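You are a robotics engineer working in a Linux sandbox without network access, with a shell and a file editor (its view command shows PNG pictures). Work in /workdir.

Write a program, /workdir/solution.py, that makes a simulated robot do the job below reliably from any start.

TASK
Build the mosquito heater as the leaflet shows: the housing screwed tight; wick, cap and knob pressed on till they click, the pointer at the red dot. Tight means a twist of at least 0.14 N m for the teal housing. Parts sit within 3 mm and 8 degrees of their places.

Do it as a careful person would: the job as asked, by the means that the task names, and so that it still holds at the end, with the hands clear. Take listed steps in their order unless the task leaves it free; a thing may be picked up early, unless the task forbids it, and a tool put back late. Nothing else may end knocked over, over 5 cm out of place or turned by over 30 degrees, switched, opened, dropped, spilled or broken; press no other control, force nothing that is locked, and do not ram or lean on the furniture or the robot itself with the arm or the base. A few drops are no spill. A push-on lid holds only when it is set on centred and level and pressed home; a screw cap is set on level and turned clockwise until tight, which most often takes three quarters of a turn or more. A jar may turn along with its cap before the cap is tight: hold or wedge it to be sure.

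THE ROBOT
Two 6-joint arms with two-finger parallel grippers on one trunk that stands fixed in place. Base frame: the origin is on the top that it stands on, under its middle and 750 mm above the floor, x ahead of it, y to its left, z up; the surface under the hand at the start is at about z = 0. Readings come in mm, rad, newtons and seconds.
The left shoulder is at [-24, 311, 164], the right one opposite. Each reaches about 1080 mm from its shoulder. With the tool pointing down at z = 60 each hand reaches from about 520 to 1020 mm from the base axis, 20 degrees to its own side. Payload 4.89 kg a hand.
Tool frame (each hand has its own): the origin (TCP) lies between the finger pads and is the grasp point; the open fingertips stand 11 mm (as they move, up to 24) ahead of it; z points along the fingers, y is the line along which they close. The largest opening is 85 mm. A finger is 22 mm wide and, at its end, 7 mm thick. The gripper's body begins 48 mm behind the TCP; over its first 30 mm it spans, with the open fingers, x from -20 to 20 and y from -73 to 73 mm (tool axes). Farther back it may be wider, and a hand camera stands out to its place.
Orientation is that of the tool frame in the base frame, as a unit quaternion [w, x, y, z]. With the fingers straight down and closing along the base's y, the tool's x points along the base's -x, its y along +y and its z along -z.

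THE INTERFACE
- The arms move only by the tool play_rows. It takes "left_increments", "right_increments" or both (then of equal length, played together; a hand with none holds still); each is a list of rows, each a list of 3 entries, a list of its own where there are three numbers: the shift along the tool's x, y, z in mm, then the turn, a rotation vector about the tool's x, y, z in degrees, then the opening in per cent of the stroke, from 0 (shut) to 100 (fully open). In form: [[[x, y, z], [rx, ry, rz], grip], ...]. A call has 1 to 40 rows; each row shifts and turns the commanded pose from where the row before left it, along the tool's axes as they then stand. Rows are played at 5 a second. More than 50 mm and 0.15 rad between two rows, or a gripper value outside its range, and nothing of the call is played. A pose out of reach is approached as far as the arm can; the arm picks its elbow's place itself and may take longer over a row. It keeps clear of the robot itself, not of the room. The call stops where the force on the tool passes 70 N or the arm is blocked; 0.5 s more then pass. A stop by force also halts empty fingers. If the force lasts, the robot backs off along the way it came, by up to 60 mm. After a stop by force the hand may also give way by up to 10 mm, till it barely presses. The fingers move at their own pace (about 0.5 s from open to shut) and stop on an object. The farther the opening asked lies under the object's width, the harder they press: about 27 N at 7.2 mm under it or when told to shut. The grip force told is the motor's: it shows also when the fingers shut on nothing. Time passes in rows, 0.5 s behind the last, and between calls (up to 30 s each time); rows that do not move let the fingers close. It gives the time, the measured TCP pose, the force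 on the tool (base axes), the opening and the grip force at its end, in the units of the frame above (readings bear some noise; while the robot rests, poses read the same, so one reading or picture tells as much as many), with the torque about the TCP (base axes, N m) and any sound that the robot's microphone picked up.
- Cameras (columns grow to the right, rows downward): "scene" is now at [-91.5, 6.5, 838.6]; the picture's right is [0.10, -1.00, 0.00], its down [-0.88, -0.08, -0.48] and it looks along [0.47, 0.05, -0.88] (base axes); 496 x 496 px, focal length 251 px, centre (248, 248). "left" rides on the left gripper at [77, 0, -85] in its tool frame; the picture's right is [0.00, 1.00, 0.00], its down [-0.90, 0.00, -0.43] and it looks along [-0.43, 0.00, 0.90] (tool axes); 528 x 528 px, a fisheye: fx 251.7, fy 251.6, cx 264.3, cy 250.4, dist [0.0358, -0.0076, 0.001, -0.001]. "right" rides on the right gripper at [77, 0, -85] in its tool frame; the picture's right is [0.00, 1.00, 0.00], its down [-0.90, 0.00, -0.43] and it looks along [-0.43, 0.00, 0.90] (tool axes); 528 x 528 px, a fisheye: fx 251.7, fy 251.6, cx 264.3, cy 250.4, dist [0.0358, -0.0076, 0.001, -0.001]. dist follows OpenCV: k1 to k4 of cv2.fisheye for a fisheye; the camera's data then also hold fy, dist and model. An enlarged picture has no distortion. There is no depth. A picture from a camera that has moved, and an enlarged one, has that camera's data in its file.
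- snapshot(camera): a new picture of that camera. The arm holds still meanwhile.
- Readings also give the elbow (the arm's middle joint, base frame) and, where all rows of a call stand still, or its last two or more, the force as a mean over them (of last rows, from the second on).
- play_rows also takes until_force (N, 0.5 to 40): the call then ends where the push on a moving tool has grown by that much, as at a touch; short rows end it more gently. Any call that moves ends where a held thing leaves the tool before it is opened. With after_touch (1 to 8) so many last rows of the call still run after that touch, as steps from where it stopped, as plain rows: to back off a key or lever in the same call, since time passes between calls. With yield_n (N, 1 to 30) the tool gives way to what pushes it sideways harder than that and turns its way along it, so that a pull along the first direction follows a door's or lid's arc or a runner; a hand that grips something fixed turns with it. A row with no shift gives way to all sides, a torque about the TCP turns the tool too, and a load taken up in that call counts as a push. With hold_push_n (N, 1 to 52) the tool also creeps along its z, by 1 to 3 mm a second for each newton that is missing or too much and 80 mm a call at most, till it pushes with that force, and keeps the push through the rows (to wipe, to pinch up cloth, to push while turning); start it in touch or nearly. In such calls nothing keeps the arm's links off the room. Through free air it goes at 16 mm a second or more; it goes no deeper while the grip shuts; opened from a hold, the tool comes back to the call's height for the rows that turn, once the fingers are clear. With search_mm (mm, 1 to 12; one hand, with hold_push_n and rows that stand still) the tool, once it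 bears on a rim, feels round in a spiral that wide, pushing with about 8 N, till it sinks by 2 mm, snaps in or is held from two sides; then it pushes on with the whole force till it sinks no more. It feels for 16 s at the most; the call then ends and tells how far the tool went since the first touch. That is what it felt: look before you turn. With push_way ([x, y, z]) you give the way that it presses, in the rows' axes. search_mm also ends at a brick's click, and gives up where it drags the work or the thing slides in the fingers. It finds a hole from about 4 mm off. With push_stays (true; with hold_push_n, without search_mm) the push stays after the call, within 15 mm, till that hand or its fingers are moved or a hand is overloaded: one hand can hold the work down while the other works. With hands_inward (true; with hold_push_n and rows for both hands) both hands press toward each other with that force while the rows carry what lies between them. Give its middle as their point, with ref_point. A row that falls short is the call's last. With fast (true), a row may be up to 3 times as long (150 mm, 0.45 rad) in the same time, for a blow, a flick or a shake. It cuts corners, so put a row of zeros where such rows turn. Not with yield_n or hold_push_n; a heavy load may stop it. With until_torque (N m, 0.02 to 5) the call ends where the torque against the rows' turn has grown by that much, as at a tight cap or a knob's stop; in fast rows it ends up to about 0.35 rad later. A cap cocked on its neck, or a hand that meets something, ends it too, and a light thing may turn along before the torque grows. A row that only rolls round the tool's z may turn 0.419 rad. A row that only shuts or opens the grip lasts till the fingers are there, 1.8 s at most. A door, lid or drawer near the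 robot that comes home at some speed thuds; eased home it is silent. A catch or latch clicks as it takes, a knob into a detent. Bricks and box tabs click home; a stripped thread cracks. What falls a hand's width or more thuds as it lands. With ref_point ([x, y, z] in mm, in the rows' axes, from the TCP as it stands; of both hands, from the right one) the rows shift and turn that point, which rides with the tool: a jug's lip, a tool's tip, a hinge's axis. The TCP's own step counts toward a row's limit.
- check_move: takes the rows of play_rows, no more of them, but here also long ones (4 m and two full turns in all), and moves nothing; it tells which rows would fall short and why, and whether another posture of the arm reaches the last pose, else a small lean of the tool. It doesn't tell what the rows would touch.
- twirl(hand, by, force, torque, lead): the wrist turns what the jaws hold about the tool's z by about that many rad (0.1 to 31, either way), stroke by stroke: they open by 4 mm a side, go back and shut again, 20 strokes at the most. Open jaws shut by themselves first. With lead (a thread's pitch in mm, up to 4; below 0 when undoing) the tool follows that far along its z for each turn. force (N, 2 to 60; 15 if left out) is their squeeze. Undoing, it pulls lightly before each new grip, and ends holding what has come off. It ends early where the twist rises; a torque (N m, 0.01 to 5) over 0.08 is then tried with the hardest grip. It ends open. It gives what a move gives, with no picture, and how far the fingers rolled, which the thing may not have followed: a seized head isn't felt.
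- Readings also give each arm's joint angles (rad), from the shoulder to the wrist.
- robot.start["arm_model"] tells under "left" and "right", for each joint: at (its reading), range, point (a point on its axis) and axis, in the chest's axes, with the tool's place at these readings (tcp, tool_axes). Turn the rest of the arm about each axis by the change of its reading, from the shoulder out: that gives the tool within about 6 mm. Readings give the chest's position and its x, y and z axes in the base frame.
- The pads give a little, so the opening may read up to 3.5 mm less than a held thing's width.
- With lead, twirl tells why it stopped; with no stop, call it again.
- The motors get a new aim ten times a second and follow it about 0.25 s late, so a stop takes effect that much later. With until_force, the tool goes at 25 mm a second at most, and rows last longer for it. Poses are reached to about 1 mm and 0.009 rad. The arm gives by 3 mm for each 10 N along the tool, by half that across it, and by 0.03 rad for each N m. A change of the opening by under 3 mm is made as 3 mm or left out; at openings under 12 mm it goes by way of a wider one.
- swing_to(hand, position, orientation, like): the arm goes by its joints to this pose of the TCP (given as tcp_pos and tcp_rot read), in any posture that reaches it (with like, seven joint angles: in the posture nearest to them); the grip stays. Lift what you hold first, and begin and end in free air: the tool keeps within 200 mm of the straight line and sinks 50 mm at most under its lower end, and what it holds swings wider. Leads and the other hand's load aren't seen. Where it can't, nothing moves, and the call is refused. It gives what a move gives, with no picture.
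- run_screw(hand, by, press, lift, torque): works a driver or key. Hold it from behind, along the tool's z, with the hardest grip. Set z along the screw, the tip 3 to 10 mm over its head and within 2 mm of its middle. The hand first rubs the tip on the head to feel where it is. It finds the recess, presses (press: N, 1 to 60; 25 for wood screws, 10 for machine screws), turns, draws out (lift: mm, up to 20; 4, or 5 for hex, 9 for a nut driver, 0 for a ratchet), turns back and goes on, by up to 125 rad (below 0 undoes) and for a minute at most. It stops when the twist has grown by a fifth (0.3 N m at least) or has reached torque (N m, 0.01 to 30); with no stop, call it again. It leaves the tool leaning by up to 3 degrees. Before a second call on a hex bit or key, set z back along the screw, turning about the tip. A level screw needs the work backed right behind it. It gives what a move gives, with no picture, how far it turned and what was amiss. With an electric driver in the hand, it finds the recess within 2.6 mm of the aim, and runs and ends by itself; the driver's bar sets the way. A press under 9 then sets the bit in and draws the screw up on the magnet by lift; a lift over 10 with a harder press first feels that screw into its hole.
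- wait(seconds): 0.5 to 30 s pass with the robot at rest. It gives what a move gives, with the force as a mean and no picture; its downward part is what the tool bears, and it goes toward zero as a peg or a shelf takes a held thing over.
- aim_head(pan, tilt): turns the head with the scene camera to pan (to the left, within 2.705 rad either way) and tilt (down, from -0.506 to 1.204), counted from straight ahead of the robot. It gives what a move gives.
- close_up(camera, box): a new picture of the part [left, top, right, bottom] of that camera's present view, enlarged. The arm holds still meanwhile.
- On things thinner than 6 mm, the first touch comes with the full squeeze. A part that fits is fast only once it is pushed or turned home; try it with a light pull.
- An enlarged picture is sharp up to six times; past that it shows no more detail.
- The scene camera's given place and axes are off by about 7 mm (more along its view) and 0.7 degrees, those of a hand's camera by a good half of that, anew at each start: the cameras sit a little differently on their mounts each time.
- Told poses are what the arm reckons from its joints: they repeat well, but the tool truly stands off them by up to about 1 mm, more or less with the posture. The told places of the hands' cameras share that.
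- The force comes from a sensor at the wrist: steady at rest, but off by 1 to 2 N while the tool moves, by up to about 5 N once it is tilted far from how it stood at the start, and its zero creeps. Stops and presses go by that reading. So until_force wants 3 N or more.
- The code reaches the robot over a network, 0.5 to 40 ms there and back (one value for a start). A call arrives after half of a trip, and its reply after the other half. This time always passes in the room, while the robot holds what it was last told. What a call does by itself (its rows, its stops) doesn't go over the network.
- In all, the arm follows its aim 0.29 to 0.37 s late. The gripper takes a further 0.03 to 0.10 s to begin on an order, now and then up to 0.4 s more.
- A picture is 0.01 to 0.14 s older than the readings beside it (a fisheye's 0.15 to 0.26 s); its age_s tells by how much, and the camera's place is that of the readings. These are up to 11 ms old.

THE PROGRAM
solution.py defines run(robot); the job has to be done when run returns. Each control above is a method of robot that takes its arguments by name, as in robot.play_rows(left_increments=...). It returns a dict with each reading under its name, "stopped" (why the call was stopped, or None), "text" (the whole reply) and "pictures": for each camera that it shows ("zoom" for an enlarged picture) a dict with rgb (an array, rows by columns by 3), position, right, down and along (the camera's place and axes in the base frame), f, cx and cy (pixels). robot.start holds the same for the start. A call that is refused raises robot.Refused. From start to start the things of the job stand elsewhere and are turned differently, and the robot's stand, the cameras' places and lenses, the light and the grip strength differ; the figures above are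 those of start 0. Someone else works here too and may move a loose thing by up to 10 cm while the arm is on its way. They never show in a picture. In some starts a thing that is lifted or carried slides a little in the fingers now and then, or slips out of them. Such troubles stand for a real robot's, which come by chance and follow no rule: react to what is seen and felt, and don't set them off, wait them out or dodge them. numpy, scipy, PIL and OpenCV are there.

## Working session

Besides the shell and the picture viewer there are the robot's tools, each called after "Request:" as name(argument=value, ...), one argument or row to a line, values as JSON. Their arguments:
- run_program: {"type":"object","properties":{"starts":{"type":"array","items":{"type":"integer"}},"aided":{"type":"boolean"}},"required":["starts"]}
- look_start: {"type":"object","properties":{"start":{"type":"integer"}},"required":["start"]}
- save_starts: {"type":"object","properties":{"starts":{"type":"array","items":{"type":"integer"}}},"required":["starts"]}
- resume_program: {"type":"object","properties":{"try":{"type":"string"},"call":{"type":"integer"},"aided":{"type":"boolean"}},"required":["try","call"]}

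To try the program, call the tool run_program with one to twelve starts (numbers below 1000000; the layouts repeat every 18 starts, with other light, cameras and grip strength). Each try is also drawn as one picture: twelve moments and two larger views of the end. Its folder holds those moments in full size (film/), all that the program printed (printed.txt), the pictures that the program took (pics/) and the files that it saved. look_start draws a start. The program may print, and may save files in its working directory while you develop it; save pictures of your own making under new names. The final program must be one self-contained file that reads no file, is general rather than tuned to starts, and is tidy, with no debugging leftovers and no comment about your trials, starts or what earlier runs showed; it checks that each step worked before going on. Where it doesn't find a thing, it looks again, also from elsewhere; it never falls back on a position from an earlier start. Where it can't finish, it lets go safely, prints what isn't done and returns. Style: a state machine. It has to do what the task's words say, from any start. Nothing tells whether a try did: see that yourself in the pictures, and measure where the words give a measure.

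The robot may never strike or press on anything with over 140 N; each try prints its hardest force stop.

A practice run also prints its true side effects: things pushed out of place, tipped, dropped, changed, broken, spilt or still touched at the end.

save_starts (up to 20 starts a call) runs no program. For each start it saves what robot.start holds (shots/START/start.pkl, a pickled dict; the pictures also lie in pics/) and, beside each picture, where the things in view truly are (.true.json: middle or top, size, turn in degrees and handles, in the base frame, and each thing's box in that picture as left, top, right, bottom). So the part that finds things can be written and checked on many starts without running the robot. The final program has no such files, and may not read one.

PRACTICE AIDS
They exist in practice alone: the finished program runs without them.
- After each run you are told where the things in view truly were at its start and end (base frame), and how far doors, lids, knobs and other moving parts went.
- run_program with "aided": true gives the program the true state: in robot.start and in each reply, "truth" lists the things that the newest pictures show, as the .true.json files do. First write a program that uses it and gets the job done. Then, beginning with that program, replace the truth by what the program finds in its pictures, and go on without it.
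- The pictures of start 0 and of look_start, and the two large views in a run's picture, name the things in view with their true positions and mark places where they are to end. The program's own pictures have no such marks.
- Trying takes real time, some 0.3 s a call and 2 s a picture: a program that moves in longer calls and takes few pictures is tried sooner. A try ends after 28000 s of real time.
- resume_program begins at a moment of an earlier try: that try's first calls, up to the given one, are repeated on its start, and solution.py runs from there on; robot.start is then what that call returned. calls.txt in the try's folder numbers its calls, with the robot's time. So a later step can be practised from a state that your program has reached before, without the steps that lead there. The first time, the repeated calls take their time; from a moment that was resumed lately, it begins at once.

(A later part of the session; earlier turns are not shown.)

View /tmp/m.png

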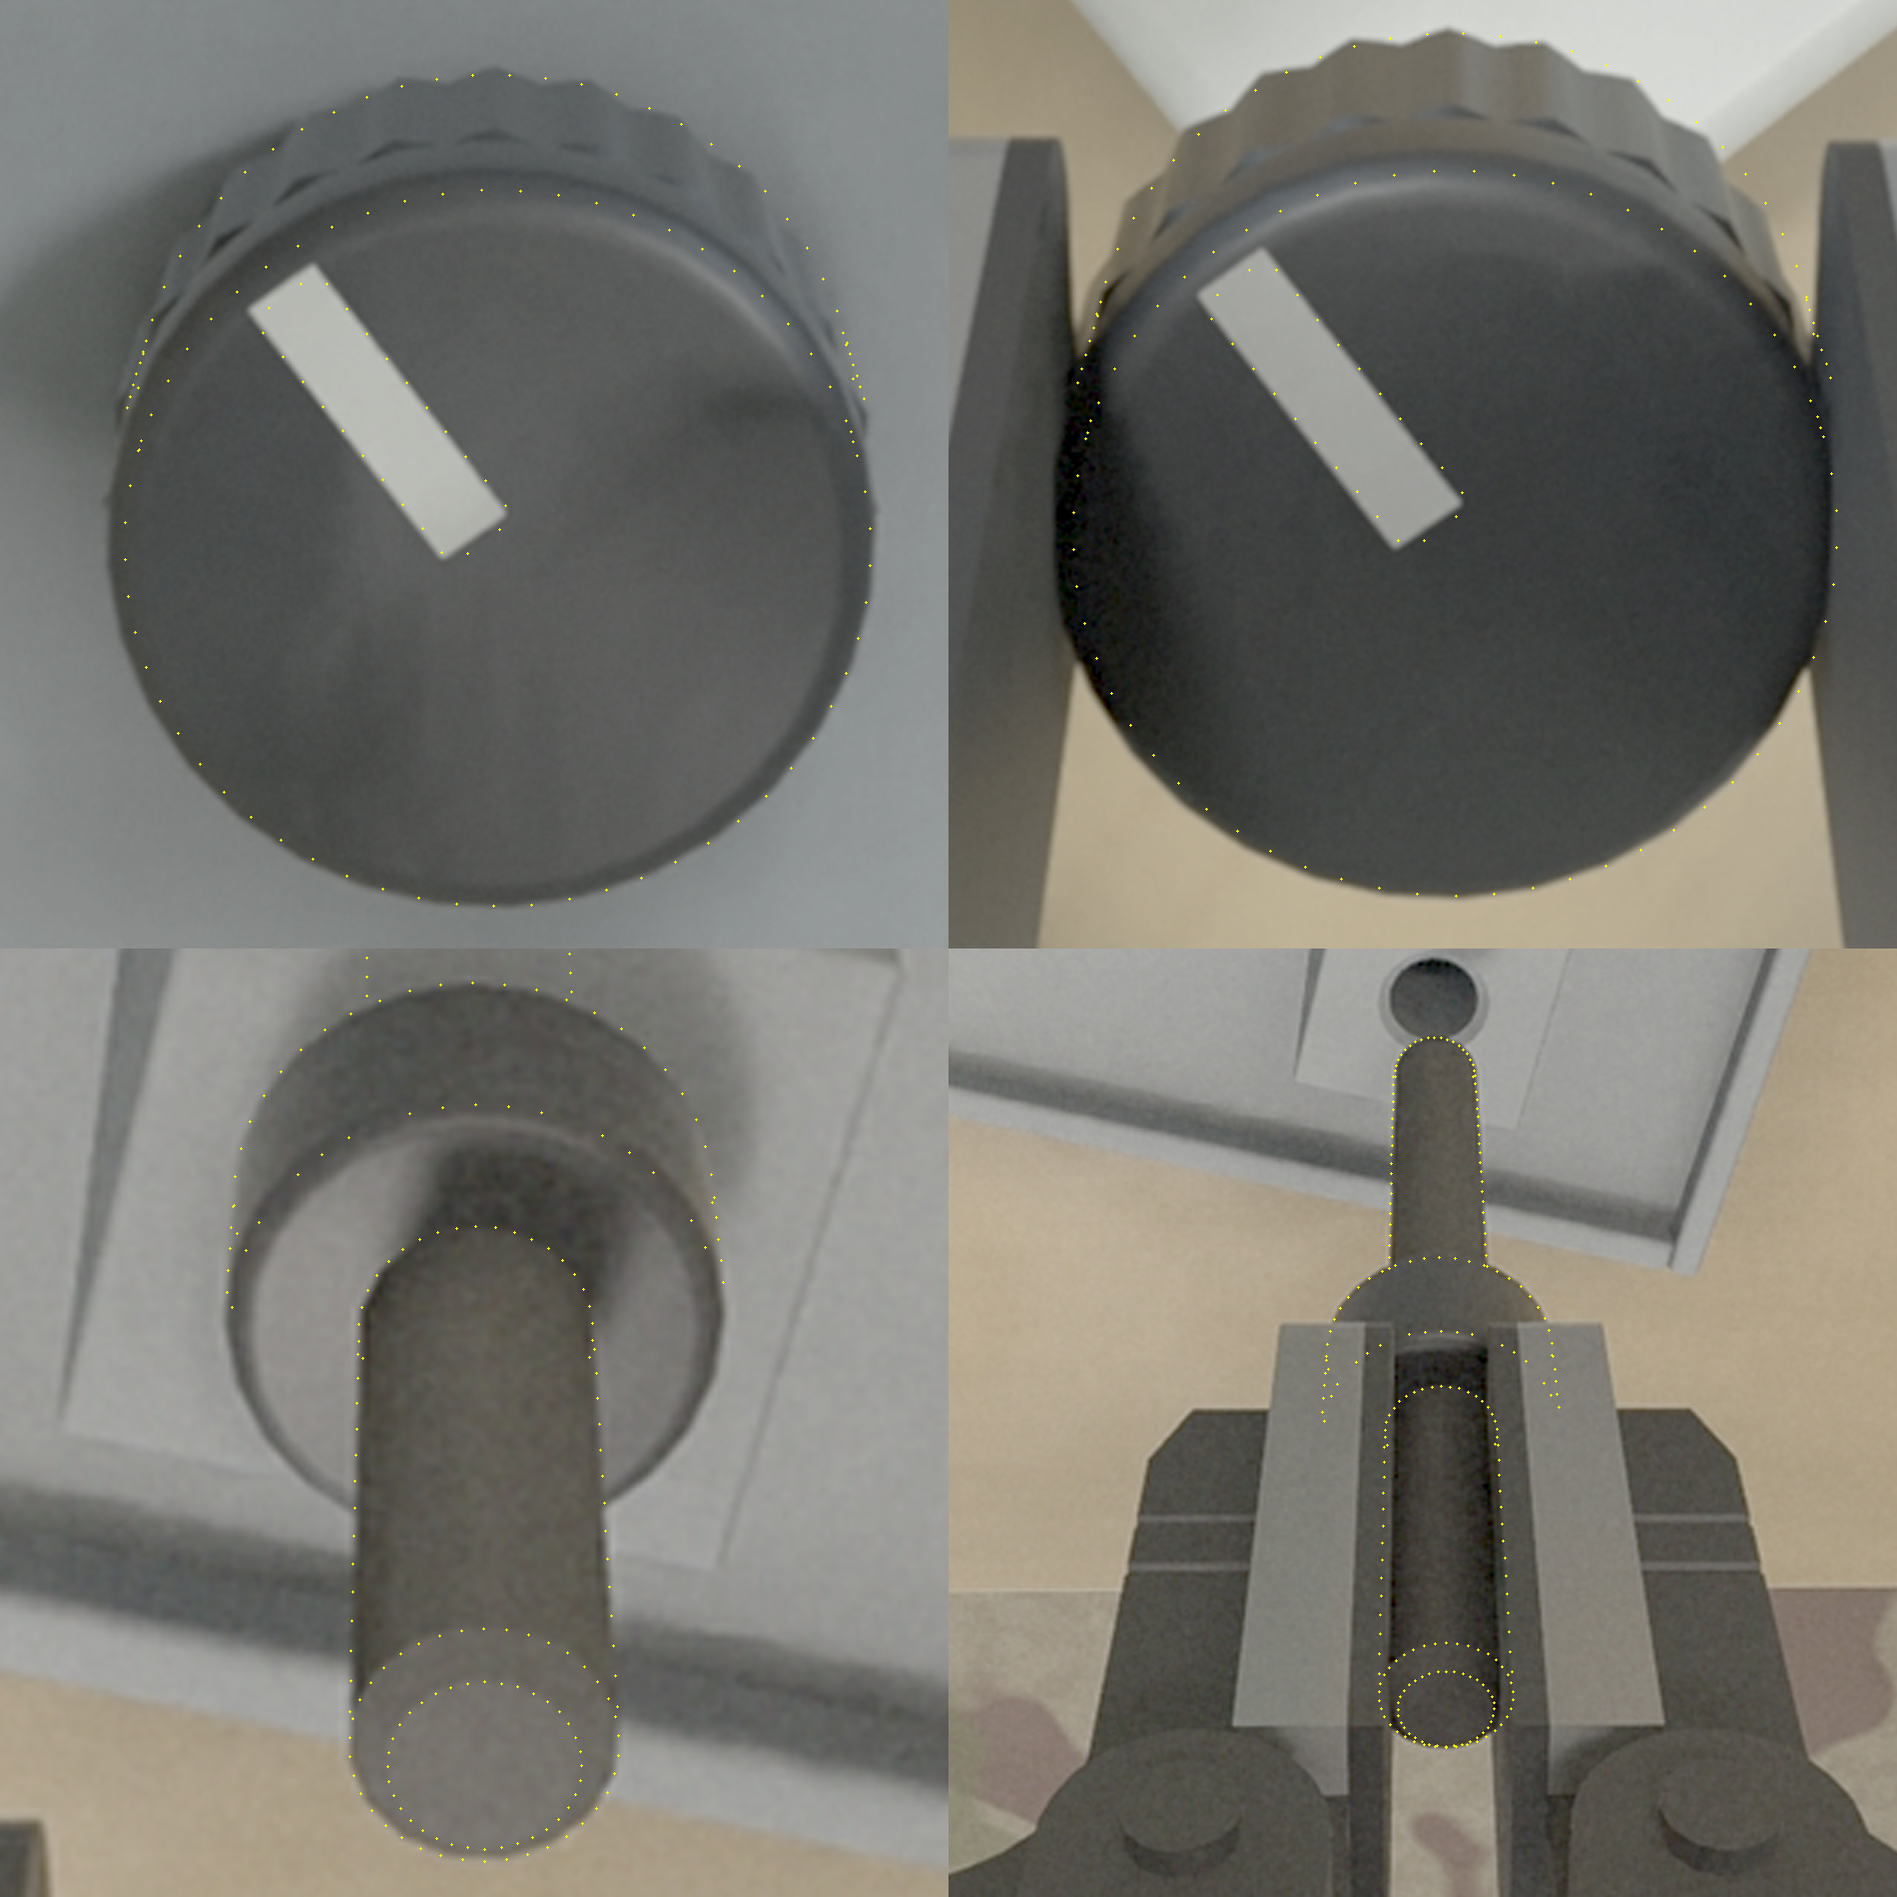

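```bash
cd /workdir && wc -l src/*.py && cat mk.sh && cat src/a_model.py
```

```text
  201 src/a_model.py
  322 src/b_vision.py
  264 src/c_arm.py
  221 src/d_scene.py
  520 src/e_job.py
   85 src/z_debug.py
 1613 total
#!/bin/bash
# mk.sh [run-folder call [extra.py]]: development build;  mk.sh final: clean build
if [ "$1" = final ]; then cat src/[a-e]_*.py > solution.py; else
cat src/[a-e]_*.py src/z_debug.py > solution.py
if [ -n "$2" ]; then python3 -c "import pickle;print('CALL=$2');print('BLOB=',repr(pickle.load(open('runs/$1/states.pkl','rb'))[$2]))" >> solution.py; fi
if [ -n "$3" ]; then cat $3 >> solution.py; fi
fi
python3 -c "import solution"
"""Builds the mosquito heater in the leaflet's order with two arms.

Things are found by fitting their outlines to pictures of the hand cameras,
which are first calibrated on the heater's foot. A state machine then takes
each part through: find, pick, carry, insert, fasten, inspect.
Lengths are in mm, angles in degrees, poses are 4 x 4 matrices in the base frame.
"""
import itertools
from dataclasses import dataclass, field, replace
from enum import Enum, auto

import cv2
import numpy as np
from scipy.optimize import least_squares
from scipy.spatial.transform import Rotation

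X, Y, Z = np.eye(3)


class Setback(Exception):
    """A step did not work out; the state machine decides how to go on."""


# ---------------------------------------------------------------- geometry

def pose(place=(0, 0, 0), turn=np.eye(3)):
    """Pose(s) from place(s) and rotation matrix or matrices."""
    place = np.asarray(place, float)
    out = np.zeros(np.broadcast_shapes(place.shape[:-1], turn.shape[:-2]) + (4, 4))
    out[..., :3, :3], out[..., :3, 3], out[..., 3, 3] = turn, place, 1
    return out


def about(axis, degrees):
    return Rotation.from_rotvec(np.multiply.outer(np.radians(degrees), axis)).as_matrix()


def shifted(frame, by):
    return pose(by) @ frame


def to_world(frame, points):
    return points @ np.swapaxes(frame[..., :3, :3], -1, -2) + frame[..., None, :3, 3]


def to_local(frame, points):
    return (points - frame[:3, 3]) @ frame[:3, :3]


def point_of(frame, point):
    return frame[..., :3, 3] + frame[..., :3, :3] @ point


def apart(a, b):
    """Level distance between points."""
    return np.linalg.norm(np.asarray(a)[..., :2] - np.asarray(b)[..., :2], axis=-1)


def unit(vectors):
    return vectors / (np.linalg.norm(vectors, axis=-1, keepdims=True) + 1e-12)


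def heading(vector):
    return float(np.degrees(np.arctan2(vector[1], vector[0])))


def lean(frame):
    """Angle between a frame's z and the vertical."""
    return float(np.degrees(np.arccos(np.clip(frame[2, 2], -1, 1))))


def wrapped(degrees):
    return (degrees + 180) % 360 - 180


def grid(*axes):
    return np.stack(np.meshgrid(*axes, indexing="ij"), -1).reshape(-1, len(axes))


# ------------------------------------------------------- the things' shapes

def line_marks(start, end, count):
    """Edge samples (point, tangent) along a straight line."""
    start, end = np.array(start, float), np.array(end, float)
    return [(start + (end - start) * (i + 0.5) / count, unit(end - start)) for i in range(count)]


def circle_marks(middle, radius, count):
    turns = about(Z, np.arange(count) * 360 / count)
    return [(np.add(middle, radius * t[:, 0]), t[:, 1]) for t in turns]


def square_marks(half, height, count):
    return [mark for t in about(Z, [0, 90, 180, 270])
            for mark in line_marks(t @ (half, -half, height), t @ (half, half, height), count)]


@dataclass
class Shape:
    """A thing in its own frame: z along its axis, from its underside."""
    colour: str
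    tubes: list = field(default_factory=list)   # (inner radius, outer radius, from z, to z)
    rims: list = field(default_factory=list)    # circular edges (radius, z)
    marks: list = field(default_factory=list)   # other edges (point, tangent)

    @property
    def radius(self):
        return max(tube[1] for tube in self.tubes)

    @property
    def height(self):
        return max(z for _, z in self.rims)

    @property
    def middle(self):
        return self.height / 2 * Z

    @property
    def reach(self):
        """Radius of the ball around its middle that holds it."""
        return float(np.hypot(self.radius, self.height / 2))

    def skin(self):
        """Points on its flanks and along its axis."""
        return np.array([point + z * Z for _, outer, low, high in self.tubes
                         for z in np.linspace(low, high, int((high - low) / 15) + 2)
                         for point in [0 * X, *(about(Z, np.arange(0, 360, 30)) @ (outer * X))]])

    def stacked(self, other, z):
        """This shape with another on its axis at height z."""
        return Shape(self.colour,
                     self.tubes + [(a, b, z + low, z + high) for a, b, low, high in other.tubes],
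                     self.rims + [(r, z + h) for r, h in other.rims], self.marks)


# The foot's frame has its origin under the collar and its x toward the dial.
DECK = 24.0
SHAFT = np.array([74.0, 0.0, DECK])
RED_DOT = SHAFT - 20 * Y
FOOT_MIDDLE = np.array([34.0, 0.0, DECK / 2])
FOOT_HALF = np.array([68.0, 30.0, DECK / 2])
FOOT = Shape(
    "white", tubes=[(20.8, 24.3, DECK, 36)],
    rims=[(20.8, 35.8), (21.6, 37), (23.6, 37), (24.3, 36)],
    marks=circle_marks(RED_DOT, 3, 16) + circle_marks(SHAFT + 9 * Z, 3, 12)
    + [mark for t in about(Z, [20, 70, 120, 170, 220]) for side in (-0.6, 0.6)
       for mark in line_marks(SHAFT + t @ (17.3, side, 0), SHAFT + t @ (20.7, side, 0), 3)])

TRAY_HALF, TRAY_FLOOR, TRAY_RIM = 85.0, 5.0, 11.0
TRAY = Shape("grey", marks=square_marks(TRAY_HALF, TRAY_RIM, 12)
             + square_marks(TRAY_HALF - 4, TRAY_RIM, 6))
HOLDER_RADIUS, HOLDER_TOP, HOLDER_FLOOR = 14.0, 54.0, 8.0

# The leaflet's frame lies in the middle of its lower edge, with x toward its back.
LEAFLET_HALF, LEAFLET_LENGTH, LEAFLET_LEAN = 210.0, 297.0, about(Y, 27)
LEAFLET = Shape("white", marks=line_marks(-LEAFLET_HALF * Y, LEAFLET_HALF * Y, 30)
                + [mark for y in (-LEAFLET_HALF, LEAFLET_HALF)
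                   for mark in line_marks(y * Y, y * Y + LEAFLET_LEAN @ (100 * Z), 8)])


@dataclass(eq=False)
class Part:
    name: str
    shape: Shape
    width: float        # where it is gripped
    tips: float         # height on the part that the fingertips reach down to
    entry: float        # height of its underside over the table where it starts to engage,
    rest: float         # where it comes to rest,
    seat: float         # and where it is home
    fastening: str = ""


PARTS = [
    Part("refill", Shape("yellow", [(0, 20.2, 0, 38), (0, 15, 38, 44), (4.1, 9, 46, 56)],
                         [(20.1, 0.5), (20.2, 17), (20.2, 29), (9, 46), (9, 56), (5.1, 56), (4.1, 55)]),
         width=40.4, tips=18, entry=37, rest=24, seat=24),
    Part("wick", Shape("dark", [(0, 3.5, 0, 46), (0, 7.5, 46, 55), (0, 3.5, 55, 79)],
                       [(3.4, 0.8), (7.5, 46), (7.3, 54.7), (3.5, 55), (3.5, 79), (2.5, 80)]),
         width=7, tips=57, entry=80, rest=36, seat=34, fastening="press"),
    Part("housing", Shape("teal", [(25, 29, 0, 70.5), (4.35, 25.3, 70.5, 73.5)],
                          [(29, 0), (25.5, 0), (29, 70.5), (25.3, 70.5), (25.3, 73.5), (24.3, 74.5),
                           (5.35, 74.5), (4.35, 73.5)]),
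         width=58, tips=46, entry=44, rest=30.5, seat=24.5, fastening="screw"),
    Part("ring", Shape("clay", [(4.35, 11, 0, 15)],
                       [(11, 0), (4.35, 0.2), (11, 15), (10, 16), (5.35, 16), (4.35, 15)]),
         width=22, tips=3, entry=114, rest=99, seat=99),
    Part("shield", Shape("grey", [(11.8, 14.85, 0, 17.2)],
                         [(14.85, 0), (12.6, 0), (11.8, 0.8), (14.85, 17.6), (14.45, 18), (12.6, 18),
                          (11.8, 17.2)]),
         width=29.7, tips=3, entry=115, rest=99, seat=99),
    Part("cap", Shape("white", [(25.5, 29.1, 0, 26), (8, 27.5, 26, 27.5)],
                      [(29.1, 0), (26, 0), (27.55, 27.5), (8, 30)]),
         width=58, tips=6, entry=99, rest=96.5, seat=95, fastening="press"),
    Part("knob", Shape("dark", [(0, 13.9, 0, 12), (0, 13.1, 12, 15.5)], [(13.9, 0), (13.1, 15.5)]),
         width=28, tips=3, entry=34, rest=27, seat=25, fastening="press"),
]
REFILL, WICK, HOUSING, RING, SHIELD, CAP, KNOB = PARTS

POINTER = [(0.8, -1.4, 16.1), (12, -1.4, 16.1), (12, 1.4, 16.1), (0.8, 1.4, 16.1)]
POINTED_KNOB = replace(KNOB.shape, marks=[mark for i, count in enumerate((2, 10, 2, 10))
                                          for mark in line_marks(POINTER[i - 1], POINTER[i], count)])
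```

```bash
cd /workdir && cat src/b_vision.py
```

```text
# ------------------------------------------------------------------ vision

class View:
    """An enlarged picture of a hand camera, with the camera's mounting error taken out."""

    def __init__(self, picture, mount):
        axes = np.column_stack([picture[k] for k in ("right", "down", "along")])
        self.told = pose(picture["position"], Rotation.from_matrix(axes).as_matrix())
        self.mount = mount
        self.focal = picture["f"]
        self.centre = np.array([picture["cx"], picture["cy"]]) - 0.5
        self.rgb = np.asarray(picture["rgb"], np.float32)
        self.tone = np.sqrt(self.rgb + 4)
        self.free = np.ones(self.rgb.shape[:2], np.float32)
        self._edges, self._colours = {}, {}

    @property
    def camera(self):
        return self.told @ self.mount

    @property
    def eye(self):
        return self.camera[:3, 3]

    def project(self, points):
        local = to_local(self.camera, points)
        return self.centre + self.focal * local[..., :2] / np.maximum(local[..., 2:], 1)

    def scale(self, point):
        """Pixels per mm at a point."""
        return self.focal / max(to_local(self.camera, point)[2], 30)

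    def block(self, points):
        """Leave out what the convex hull of these points covers."""
        hull = cv2.convexHull(np.clip(self.project(points), -5000, 5000).astype(np.int32))
        cv2.fillConvexPoly(self.free, hull, 0)

    @staticmethod
    def sample(image, pixels):
        flat = pixels.reshape(-1, 2).astype(np.float32)
        rows = np.resize(flat, (len(flat) // 4096 + 1, min(len(flat), 4096), 2))
        values = cv2.remap(image, rows, None, cv2.INTER_LINEAR).reshape((-1,) + image.shape[2:])
        return values[:len(flat)].reshape(pixels.shape[:-1] + image.shape[2:])

    def edges(self, blur):
        """Saturating edge strength, as a vector at twice the gradient's angle."""
        level = max(round(2 * np.log2(blur)), 0)
        if level not in self._edges:
            sigma = 2 ** (level / 2)
            smooth = cv2.GaussianBlur(self.tone, (0, 0), sigma) * sigma / 8
            gx, gy = cv2.Sobel(smooth, -1, 1, 0), cv2.Sobel(smooth, -1, 0, 1)
            xx, yy, xy = (gx * gx).sum(2), (gy * gy).sum(2), (gx * gy).sum(2)
            size = np.sqrt(xx + yy + 1e-9)
            self._edges[level] = np.dstack([xx - yy, 2 * xy]) / (size * (size + 0.35))[..., None]
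        return self._edges[level]

    def colour(self, name):
        """Mask of a colour class; the tests are loose, for the light varies."""
        if not self._colours:
            smooth = cv2.GaussianBlur(self.rgb, (0, 0), 1) + 3
            r, g, b = np.moveaxis(smooth, 2, 0)
            grey = smooth.max(2) < 1.45 * smooth.min(2)
            masks = {
                "yellow": (b < 0.36 * g) & (r > 0.95 * g) & (r < 1.7 * g),
                "teal": (g > 1.35 * r) & (b > 1.25 * r),
                "clay": (r > 1.5 * g) & (b > 0.45 * g),
                "red": (r > 1.7 * g) & (b > 0.7 * g),
                "grey": grey,
                "white": grey & (g > 0.75 * np.median(g)),
                "dark": grey & (g < 1.1 * np.median(g)),
            }
            self._colours = {key: mask.astype(np.float32) for key, mask in masks.items()}
        return self._colours[name]

    def shows(self, name, points):
        return self.sample(self.colour(name), self.project(points))


def hidden_by(tubes, points, eye):
    """Which points lie behind the tubes as seen from eye, all in the tubes' frame."""
    way = eye - points
    rise = np.where(np.abs(way[..., 2]) < 1e-6, 1e-6, way[..., 2])
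    a = (way[..., :2] ** 2).sum(-1) + 1e-9
    b = (way[..., :2] * points[..., :2]).sum(-1)
    c = (points[..., :2] ** 2).sum(-1)
    hidden = np.zeros(a.shape, bool)
    for inner, outer, low, high in tubes:
        t0, t1 = (low + 0.1 - points[..., 2]) / rise, (high - 0.1 - points[..., 2]) / rise
        t0, t1 = np.maximum(np.minimum(t0, t1), 0), np.minimum(np.maximum(t0, t1), 1)
        near, first, last = (c + t * (2 * b + a * t) for t in (np.clip(-b / a, t0, t1), t0, t1))
        hidden |= (t1 > t0) & (near < (outer - 0.2) ** 2) & (np.maximum(first, last) > (inner + 0.2) ** 2)
    return hidden


def outline(shape, poses, eye, density=1.0):
    """Edge points, tangents and their visibility for each pose of a shape."""
    marks = list(shape.marks)
    for radius, z in shape.rims:
        marks += circle_marks((0, 0, z), radius, int(density * (10 + 0.8 * radius)))
    marks = np.broadcast_to(np.array(marks, np.float32), (len(poses), len(marks), 2, 3))
    points, tangents = [marks[:, :, 0]], [marks[:, :, 1]]
    eyes = np.einsum("ni,nij->nj", eye - poses[:, :3, 3], poses[:, :3, :3]).astype(np.float32)
    bearing, distance = np.arctan2(eyes[:, 1], eyes[:, 0]), np.hypot(eyes[:, 0], eyes[:, 1])
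    for (_, radius, low, high), side in itertools.product(shape.tubes, (-1, 1)):
        angle = (bearing + side * np.arccos(radius / np.maximum(distance, radius)))[:, None]
        z = np.linspace(low, high, int(density * (high - low) / 5) + 2, dtype=np.float32)[1:-1]
        flank = np.stack(np.broadcast_arrays(radius * np.cos(angle), radius * np.sin(angle), z), -1)
        points.append(flank)
        tangents.append(np.broadcast_to(Z, flank.shape))
    points, tangents = np.concatenate(points, 1), np.concatenate(tangents, 1)
    visible = ~hidden_by(shape.tubes, points, eyes[:, None])
    return points, tangents, visible


def drawn(view, poses, points, tangents):
    """Pixels and edge normals of outline points."""
    pixels = view.project(to_world(poses, points))
    along = unit(view.project(to_world(poses, points + 0.1 * tangents)) - pixels)
    return pixels, along[..., ::-1] * (1, -1)


def likeness(view, shape, poses, blur):
    """How well the picture's edges, blurred by so many pixels, follow the outline at each pose."""
    scores = []
    for batch in np.array_split(poses, len(poses) // 1500 + 1):
        points, tangents, visible = outline(shape, batch, view.eye)
        pixels, normals = drawn(view, batch, points, tangents)
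        seen = visible * view.sample(view.free, pixels)
        edge = view.sample(view.edges(blur), pixels)
        nx, ny = normals[..., 0], normals[..., 1]
        match = edge[..., 0] * (nx * nx - ny * ny) + edge[..., 1] * 2 * nx * ny
        scores.append((match * seen).sum(1) / (0.7 * seen.sum(1) + 0.3 * visible.sum(1) + 1))
    return np.concatenate(scores)


def colour_share(view, shape, poses):
    """Share of a round shape's surface that shows its colour, for each pose."""
    points = np.array([((inner + 3 * outer) / 4 * np.cos(a), (inner + 3 * outer) / 4 * np.sin(a), z)
                       for inner, outer, low, high in shape.tubes
                       for z in (0.7 * low + 0.3 * high, high - 1) for a in np.arange(5) * 0.4 * np.pi])
    return view.shows(shape.colour, to_world(poses, points)).mean(1)


@dataclass
class Freedom:
    """The ways in which a pose may vary, each counted in mm."""
    shifts: tuple
    turns: tuple = ()
    pivot: tuple = (0, 0, 0)    # in the thing's frame
    lever: float = 30.0         # turns count as the travel at this distance

    def __len__(self):
        return len(self.shifts) + len(self.turns)

    def vary(self, frame, amounts):
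        amounts, count = np.atleast_2d(amounts), len(self.shifts)
        turn = Rotation.from_rotvec(
            amounts[:, count:] @ np.reshape(self.turns, (-1, 3)) / self.lever).as_matrix() @ frame[:3, :3]
        pivot = frame[:3, :3] @ self.pivot + frame[:3, 3]
        return pose(pivot + amounts[:, :count] @ np.array(self.shifts) - turn @ self.pivot, turn)

    def around(self, frame, spans, step):
        return self.vary(frame, grid(*(step * np.arange(-(s // step), s // step + 1) for s in spans)))


@dataclass
class Fit:
    """A pose found in a picture, with the edge points that bear it out."""
    frame: np.ndarray
    score: float = 0.0      # likeness at the finest scale
    support: float = 0.0    # share of the outline that lies on an edge
    points: np.ndarray = None
    pixels: np.ndarray = None
    normals: np.ndarray = None

    def convinces(self, score=0.33, support=0.65):
        return self.score >= score and self.support >= support

    def misses(self, view, frame):
        """Distance in pixels of each edge point from its outline at this pose."""
        return ((view.project(to_world(frame, self.points)) - self.pixels) * self.normals).sum(-1)


def nearest_edges(view, shape, frame, window):
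    """Pair the outline with the edges within a window (pixels) of it."""
    points, tangents, visible = (v[0] for v in outline(shape, frame[None], view.eye, 2.0))
    pixels, normals = drawn(view, frame, points, tangents)
    seen = visible & (view.sample(view.free, pixels) > 0.9)
    points, pixels, normals = points[seen], pixels[seen], normals[seen]
    if len(points) < 12:
        return Fit(frame, 0, 0, points, pixels, normals)
    offsets = 0.5 * np.arange(-int(2 * window) - 3, int(2 * window) + 4)
    across = pixels[:, None] + offsets[:, None] * normals[:, None]
    sideways = (normals[:, ::-1] * (1, -1))[:, None]
    smooth = cv2.GaussianBlur(view.tone, (0, 0), 0.8)
    profile = np.mean([view.sample(smooth, across + s * sideways) for s in (-2, -1, 0, 1, 2)], 0)
    slope = np.linalg.norm(profile[:, 2:] - profile[:, :-2], axis=-1)
    before, here, after, offsets = slope[:, :-2], slope[:, 1:-1], slope[:, 2:], offsets[2:-2]
    peaks = (here >= before) & (here > after) & (here > 0.12)
    best = np.arange(len(here)), (peaks * np.sqrt(here) * np.exp(-(offsets / window) ** 2)).argmax(1)
    bend = np.minimum(before[best] - 2 * here[best] + after[best], -1e-6)
    offset = offsets[best[1]] + 0.25 * (before[best] - after[best]) / bend
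    found = peaks[best]
    return Fit(frame, 0, found.sum() / max(seen.sum(), 0.3 * visible.sum()), points[found],
               (pixels + offset[:, None] * normals)[found], normals[found])


def polish(view, shape, frame, freedom):
    """Draw a nearly right pose onto the picture's edges."""
    scale = view.scale(frame[:3, 3])
    for window in (0.7, 0.5, 0.35, 0.35):
        fit = nearest_edges(view, shape, frame, max(window * scale, 1.2))
        if len(fit.points) < 12:
            return Fit(frame)
        miss = fit.misses(view, frame) / scale
        slopes = (fit.misses(view, freedom.vary(frame, 0.01 * np.eye(len(freedom)))) / scale - miss) / 0.01
        weighted = slopes / (1 + (miss / max(0.15, 0.5 / scale)) ** 2)
        step = np.linalg.solve(weighted @ slopes.T + 0.02 * np.eye(len(freedom)), -weighted @ miss)
        frame = freedom.vary(frame, step)[0]
    fit.frame, fit.score = frame, float(likeness(view, shape, frame[None], 0.25 * scale)[0])
    return fit


def best_of(fits):
    return max(fits, key=lambda fit: fit.score)


def best_fit(view, shape, poses, freedom, step, keep=8):
    """Search coarse to fine, from poses that lie about one step apart."""
    if not len(poses):
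        return Fit(pose())
    scale = view.scale(poses[:, :3, 3].mean(0))
    neighbours = grid(*[(-1, 0, 1)] * len(freedom))
    while True:
        scores = likeness(view, shape, poses, 0.5 * step * scale)
        ranked = poses[np.argsort(-scores)[:50 * keep]]
        if step * scale < 0.8 or step < 0.3:
            return best_of(polish(view, shape, frame, freedom) for frame in ranked[:2])
        kept = []
        while len(ranked) and len(kept) < keep:
            kept.append(ranked[0])
            gap = np.abs((ranked - ranked[0]) * (freedom.lever, freedom.lever, freedom.lever, 1))
            ranked = ranked[gap.max((1, 2)) > 0.9 * step]
        step *= 0.6
        poses = np.concatenate([freedom.vary(frame, step * neighbours) for frame in kept])


def places_near(middle, radius, step):
    """Points on the table's top around a middle."""
    span = np.arange(-radius, radius + step / 2, step)
    places = grid(span, span, [0.0])
    return places[apart(places, 0 * X) <= radius] + (*middle[:2], 0)


FOOT_FREEDOM = Freedom((X, Y, Z), (Z,), FOOT_MIDDLE, 40)


def find_foot(view, shape, near, heights=(0,)):
    """Look for the foot in a wide area, starting from its red dot."""
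    poses, turns = [], about(Z, np.arange(0, 360, 2))
    for z in heights:
        dots = places_near(near, 220, 2) + (DECK + z) * Z
        for dot in dots[view.shows("red", dots) > 0.5]:
            if view.shows("grey", dot + turns[::20] @ (6 * X)).mean() > 0.6:
                poses.extend(pose(dot - turns @ RED_DOT, turns))
    return best_fit(view, shape, np.array(poses), FOOT_FREEDOM, 2)


def find_tray(view, near):
    places = places_near(near, 110, 4)
    floor = grid([-50, 0, 50], [-50, 0, 50], [TRAY_FLOOR])
    places = places[view.shows("grey", places[:, None] + floor).mean(1) > 0.5]
    poses = pose(places[:, None], about(Z, np.arange(-45, 45, 3))).reshape(-1, 4, 4)
    return best_fit(view, TRAY, poses, Freedom((X, Y), (Z,), lever=TRAY_HALF), 4)


def find_leaflet(view, near):
    poses = pose(places_near(near, 120, 5)[:, None], about(Z, np.arange(-16, 17, 2))).reshape(-1, 4, 4)
    edge = grid([0], np.linspace(-0.9, 0.9, 9) * LEAFLET_HALF, [0])
    paper, before = (view.shows("grey", to_world(poses, edge + x * X)).mean(1) for x in (12, -12))
    contrast = paper - before
    return best_fit(view, LEAFLET, poses[contrast >= contrast.max() - 0.4],
                    Freedom((X, Y), (Z,), lever=0.7 * LEAFLET_HALF), 5)


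STANDING, LYING, UPSIDE_DOWN = 0, 90, 180


def resting(shape, places, way):
    """Poses of a round shape that rests in one of the three ways with its middle over the places."""
    turns = about(Z, np.arange(0, 360, 150 / shape.reach) if way == LYING else [0]) @ about(Y, way)
    lift = shape.radius if way == LYING else shape.height / 2
    return pose(places[:, None] + lift * Z - turns @ shape.middle, turns).reshape(-1, 4, 4)


def with_pointer(view, fit, freedom):
    """A knob's fit turned so that its x lies along the white pointer; void where there is none."""
    angles = np.arange(0, 360, 1.0)
    spokes = to_world(fit.frame @ pose(turn=about(Z, angles)), grid(np.arange(5, 11.5), [-1, 1], [16]))
    light = view.sample(view.rgb, view.project(spokes)).mean((1, 2))
    if light.max() <= 1.4 * np.median(light):
        return Fit(fit.frame)
    frame = fit.frame @ pose(turn=about(Z, angles[light.argmax()]))
    return polish(view, POINTED_KNOB, frame, replace(freedom, turns=(*freedom.turns, frame[:3, 2])))


def fit_loose(view, part, guess, spans):
    """A loose part's pose within spans (x, y, z) of a guess; it may lean on something."""
    shape, level = part.shape, Freedom((X, Y, Z))
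    free = Freedom((X, Y, Z), tuple(guess[:3, :2].T), shape.middle, shape.reach)
    poses = level.around(guess, spans, 1.5)
    fit, freedom = best_fit(view, shape, poses, level, 1.5), level
    if 1 < lean(guess) < 179 or not fit.convinces(0.5, 0.85):
        leaning = best_fit(view, shape, poses, free, 2.5, keep=4)
        if leaning.score > fit.score + (0.06 if lean(guess) <= 1 else 0):
            fit, freedom = leaning, free
    return with_pointer(view, fit, freedom) if part is KNOB and lean(fit.frame) < 45 else fit


def is_part(part, fit):
    """The wick is thin and dark, so its edges are fainter than those of the other parts."""
    return fit.convinces(0.22, 0.6) if part is WICK else fit.convinces()
```

```bash
cd /workdir && cat src/c_arm.py
```

```text
# ---------------------------------------------------------------- the arms
# A stance is (x, y, z, yaw, pitch) of the tool. Yaw is the heading of the
# camera's side; a positive pitch leans the wrist toward that side.

STROKE = 85.0
SPARE = 14.0    # the fingers open so much wider than a part
PAD_HALF, PAD_LENGTH = 11.0, 37.5
FINGERS_DOWN = np.diag([1.0, -1.0, -1.0])
UP, YAW = np.eye(5)[2:4]


def tool_pose(stance):
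    stance = np.asarray(stance, float)
    flat = stance.reshape(-1, 5)
    frames = pose(flat[:, :3], about(Z, flat[:, 3]) @ about(Y, flat[:, 4]) @ FINGERS_DOWN)
    return frames.reshape(stance.shape[:-1] + (4, 4))


def stances_for(point, targets, yaws, pitches):
    """Stances that bring a point of the tool's frame to the targets."""
    stances = np.stack(np.broadcast_arrays(*np.transpose(targets), yaws, pitches), -1).astype(float)
    stances[..., :3] -= tool_pose(stances)[..., :3, :3] @ point
    return stances


def between(stances, step, turn=7.5):
    """Stances along a route, at most one step and one turn apart, without the first."""
    out = []
    for a, b in zip(stances, stances[1:]):
        gap = np.subtract(b, a)
        count = int(max(np.linalg.norm(gap[:3]) / step, np.linalg.norm(gap[3:]) / turn)) + 1
        out.extend(np.linspace(a, b, count + 1)[1:])
    return np.array(out)


def tip_reach(opening):
    """How far the fingertips stand ahead of the TCP; the fingers swing on links."""
    return np.sqrt(57.15 ** 2 - (opening / 2 - 5.4) ** 2) - 32.7


def pad_middle(opening):
    return (tip_reach(opening) - PAD_HALF) * Z


def pad_reach(angle):
    """How far a pad's rounded end reaches from its middle, at an angle to the finger."""
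    return 4 + 7 * (abs(np.cos(np.radians(angle))) + abs(np.sin(np.radians(angle))))


def righting_pitch(held):
    """The tool's pitch at which a held part is upright."""
    return float(np.degrees(np.arctan2(-held[0, 2], -held[2, 2])))


def hand_balls(opening):
    """The gripper, its camera and the wrist as balls (x, y, z, radius) in the tool frame."""
    tip, inner = tip_reach(opening), opening / 2
    finger = [(x, inner + 3.5, tip - z, 3.5) for x in (-7.5, 0, 7.5) for z in (3.5, 10, 18, 26, 34)]
    finger += [(x, inner + 9, tip - z, 5) for x in (-5, 5) for z in (11, 20, 30)]
    low, high = np.array([inner + 25, tip - 47]), np.array([56 + opening / 10, -62 - opening / 4])
    finger += [(x, *(low + t * (high - low)), 9) for x in (-9, 0, 9) for t in (0, 0.33, 0.66, 1)]
    finger += [(x, inner + 8, tip - 42, 8) for x in (-12, 12)]
    body = [(0, y, -68, 21) for y in (-22, 0, 22)] + [(0, 0, z, 41) for z in range(-120, -200, -18)]
    body += [(0, 0, z, 47) for z in (-205, -230, -255)]
    body += [(80, 0, -97, 21), (56, 0, -110, 14), (-40, -8, -100, 23), (-40, 8, -100, 23)]
    return np.array(finger + [(x, -y, z, r) for x, y, z, r in finger] + body, float)


def part_balls(part, frame):
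    """A part as balls of no radius."""
    return np.pad(to_world(frame, part.shape.skin()), ((0, 0), (0, 1)))


class Arm:
    WRIST, WRIST_LINK, WRIST_OFFSET = 242.0, 100.0, 134.0
    GIVE = 0.3      # mm for each newton along the tool

    def __init__(self, robot, name, readings):
        self.robot, self.name, self.readings = robot, name, readings
        self.side = 1 if name == "left" else -1
        self.base = np.array(robot.start["arm_model"][name]["point"][0][:2])
        self.bias = np.zeros(3)                         # of the told position, against the camera's
        self.aim, self.aim_known = self.frame, True     # the pose that the rows have asked for
        self.opening = min(self.width, STROKE)
        self.lens = robot.start["pictures"][name]
        self.camera = np.linalg.inv(self.frame) @ View(self.lens, pose()).told
        self.mount, self.calibrated = pose(), False
        self.clicked = False

    def read(self, what):
        return np.array(self.readings[f"{self.name}_{what}"], float)

    @property
    def frame(self):
        turn = Rotation.from_quat(np.roll(self.read("tcp_rot"), -1))
        return pose(self.read("tcp_pos") + self.bias, turn.as_matrix())

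    @property
    def width(self):
        return float(self.read("grip_width"))

    @property
    def twist(self):
        """Torque against a clockwise turn."""
        return float(self.read("ft_torque")[2])

    @property
    def stance(self):
        frame = self.aim
        pitch = np.degrees(np.arctan2(-frame[2, 0], -frame[2, 2]))
        return self.unwound(np.array([*frame[:3, 3], heading(frame[:3, 1]) + 90, pitch]))

    def wrist(self, stances):
        return point_of(tool_pose(stances), -self.WRIST * Z)

    def bearing(self, stances):
        """Heading of the plane in which the arm bends."""
        out = self.wrist(stances)[..., :2] - self.base
        sine = np.minimum(self.WRIST_OFFSET / np.linalg.norm(out, axis=-1), 1)
        return np.degrees(np.arctan2(out[..., 1], out[..., 0]) + self.side * np.arcsin(sine))

    def roll(self, stances):
        """Roughly the last joint's angle from the middle of its range."""
        return stances[..., 3] - self.bearing(stances) - 180 * self.side

    def unwound(self, stances):
        """The same poses with the yaw that the last joint can reach."""
        roll = self.roll(stances)
        return stances + np.multiply.outer(wrapped(roll) - roll, YAW)

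    def might_reach(self, stances):
        return (np.abs(self.roll(stances)) < 165) & (apart(self.wrist(stances), self.base) > 245)

    def balls(self, stances, carried):
        """Centres and radii of the balls that ride on the tool, and of those at the forearm's end."""
        frames, normal = tool_pose(stances), about(Z, self.bearing(stances))[..., 1]
        joint = self.wrist(stances) + self.WRIST_LINK * unit(np.cross(normal, frames[..., :3, 2]))
        forearm = np.stack([joint + self.side * t * normal for t in (-15, 30, 80, 135)], -2)
        return (np.concatenate([to_world(frames, carried[:, :3]), forearm], -2),
                np.concatenate([carried[:, 3], [50] * 4]))

    def _rows(self, frames):
        steps = np.linalg.inv(np.concatenate([self.aim[None], frames[:-1]])) @ frames
        turns = Rotation.from_matrix(steps[:, :3, :3]).as_rotvec(degrees=True)
        return {f"{self.name}_increments": [[step[:3, 3].tolist(), turn.tolist(), 100 * self.opening / STROKE]
                                            for step, turn in zip(steps, turns)]}

    def reaches(self, route):
        """Whether the arm can follow the route without meeting the robot or a joint's end."""
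        for coarse in (1, 2, 4):
            stances = between([self.stance, *route], 90 * coarse, 30 * coarse)
            if len(stances) <= 40:
                break
        return "fall short" not in self.robot.check_move(**self._rows(tool_pose(stances)))["text"]

    def play(self, frames, **options):
        """Pass through the poses. Returns why the arm stopped early, or None."""
        for first in range(0, len(frames), 40):
            batch = frames[first:first + 40]
            reply = self.robot.play_rows(**self._rows(batch), **options)
            self.readings.update(reply)
            self._track(batch[-1], reply["stopped"] or "search_mm" in options, "hold_push_n" in options)
            self.clicked |= any("heard" in line and ("snap" in line or "click" in line)
                                for line in reply["text"].splitlines())
            if reply["stopped"]:
                return reply["stopped"]
        return None

    def _track(self, goal, diverted, pushed):
        """Update the aim. The joints stick a little, so one reading corrects it only in part."""
        actual, force = self.frame, self.read("ft_force")
        loaded = np.linalg.norm(force) > 7
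        if pushed:
            self.aim = actual if diverted else shifted(goal, (actual - goal)[2, 3] * Z)
            self.aim, self.aim_known = shifted(self.aim, -self.GIVE * force[2] * Z), False
        elif diverted or np.linalg.norm((goal - actual)[:3, 3]) > (12 if loaded else 4):
            self.aim, self.aim_known = actual, False
        elif loaded:
            self.aim = goal
        else:
            travel = np.linalg.norm((goal - self.aim)[:3, 3])
            share = min(0.1 + np.sqrt(travel) / 25, 0.8) if self.aim_known else 1.0
            error = Rotation.from_matrix(actual[:3, :3] @ goal[:3, :3].T).as_rotvec()
            turn = Rotation.from_rotvec(error * (share / 2 if self.aim_known else 1)).as_matrix()
            self.aim = pose(goal[:3, 3] + share * (actual - goal)[:3, 3], turn @ goal[:3, :3])
            self.aim_known = True

    def move(self, *route, step=30, turn=7.5, **options):
        """Follow a route and come to rest at its end."""
        stances = between([self.stance, *route, route[-1], route[-1]], step, turn)
        return self.play(tool_pose(stances), **options)

    def stay(self, rows, **options):
        return self.play(np.array([self.aim] * rows), **options)

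    def grip(self, opening):
        self.opening = float(np.clip(opening, 0, STROKE))
        self.stay(3)

    def press(self, force, **options):
        """Push straight down."""
        self.stay(4, hold_push_n=force, push_way=(-self.aim[2, :3]).tolist(), **options)

    def ease(self):
        """Take back a downward push."""
        slack = (self.frame - self.aim)[2, 3]
        if slack > 0.8:
            self.move(self.stance + slack * UP)

    def look(self, point, radius):
        """An enlarged picture of what lies within a radius of a point."""
        lens, size = self.lens, self.lens["rgb"].shape[0]
        ray = to_local(self.frame @ self.camera @ self.mount, point)
        angle = np.arctan2(np.hypot(*ray[:2]), ray[2])
        angle *= 1 + sum(k * angle ** (2 * i + 2) for i, k in enumerate(lens["dist"]))
        half = int(np.clip(lens["f"] * np.arctan(radius / np.linalg.norm(ray)), size / 12, size / 3.4))
        middle = np.array([lens["cx"], lens["cy"]]) + lens["f"] * angle * unit(ray[:2])
        u, v = (int(c) for c in np.clip(middle, half, size - half))
        reply = self.robot.close_up(camera=self.name, box=[u - half, v - half, u + half, v + half])
        return View(reply["pictures"]["zoom"], self.mount)

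    def tool_in(self, view):
        """The tool's pose when a picture was taken."""
        return view.told @ np.linalg.inv(self.camera)

    def block_fingers(self, view):
        inner, tip, tool = self.width / 2, tip_reach(self.width), self.tool_in(view)
        for side in (-1, 1):
            view.block(to_world(tool, grid([-12, 12], side * np.array([inner - 1, inner + 13]),
                                           [tip + 1, tip - PAD_LENGTH])))
            view.block(to_world(tool, grid([-19, 19], side * np.array([inner, inner + 33]),
                                           [tip - PAD_LENGTH, tip - 60])))

    def calibrate(self, sights):
        """Take the errors of camera mount and position reading from (tool pose, view, fit) of the foot.

        Returns the foot's pose, or None where the sights don't agree on one.
        """
        level, first = Freedom((X, Y), (Z,)), sights[0][2].frame

        def unpack(x):
            return (pose(x[:3], Rotation.from_rotvec(x[3:6], degrees=True).as_matrix()),
                    level.vary(shifted(first, -first[2, 3] * Z), x[6:])[0])

        def misses(x):
            mount, foot = unpack(x)
            for _, view, _ in sights:
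                view.mount = mount
            return [fit.misses(view, foot) / view.scale(foot[:3, 3]) for _, view, fit in sights]

        best = least_squares(lambda x: np.concatenate([*misses(x), x[:3] / 100, x[3:6] / 2]),
                             np.zeros(9), loss="soft_l1", f_scale=0.3).x
        if max(np.median(np.abs(miss)) for miss in misses(best)) > 0.45:
            return None
        self.mount, foot = unpack(best)
        offsets = np.linalg.lstsq(np.vstack([np.column_stack([tool[:3, :3], X, Y]) for tool, _, _ in sights]),
                                  np.concatenate([(view.told - tool)[:3, 3] for tool, view, _ in sights]),
                                  rcond=None)[0]
        turn = Rotation.from_matrix([tool[:3, :3].T @ view.told[:3, :3] for tool, view, _ in sights]).mean()
        self.camera, self.bias = pose(offsets[:3], turn.as_matrix()), np.append(offsets[3:], 0)
        self.aim, self.calibrated = shifted(self.aim, self.bias), True
        return foot
```

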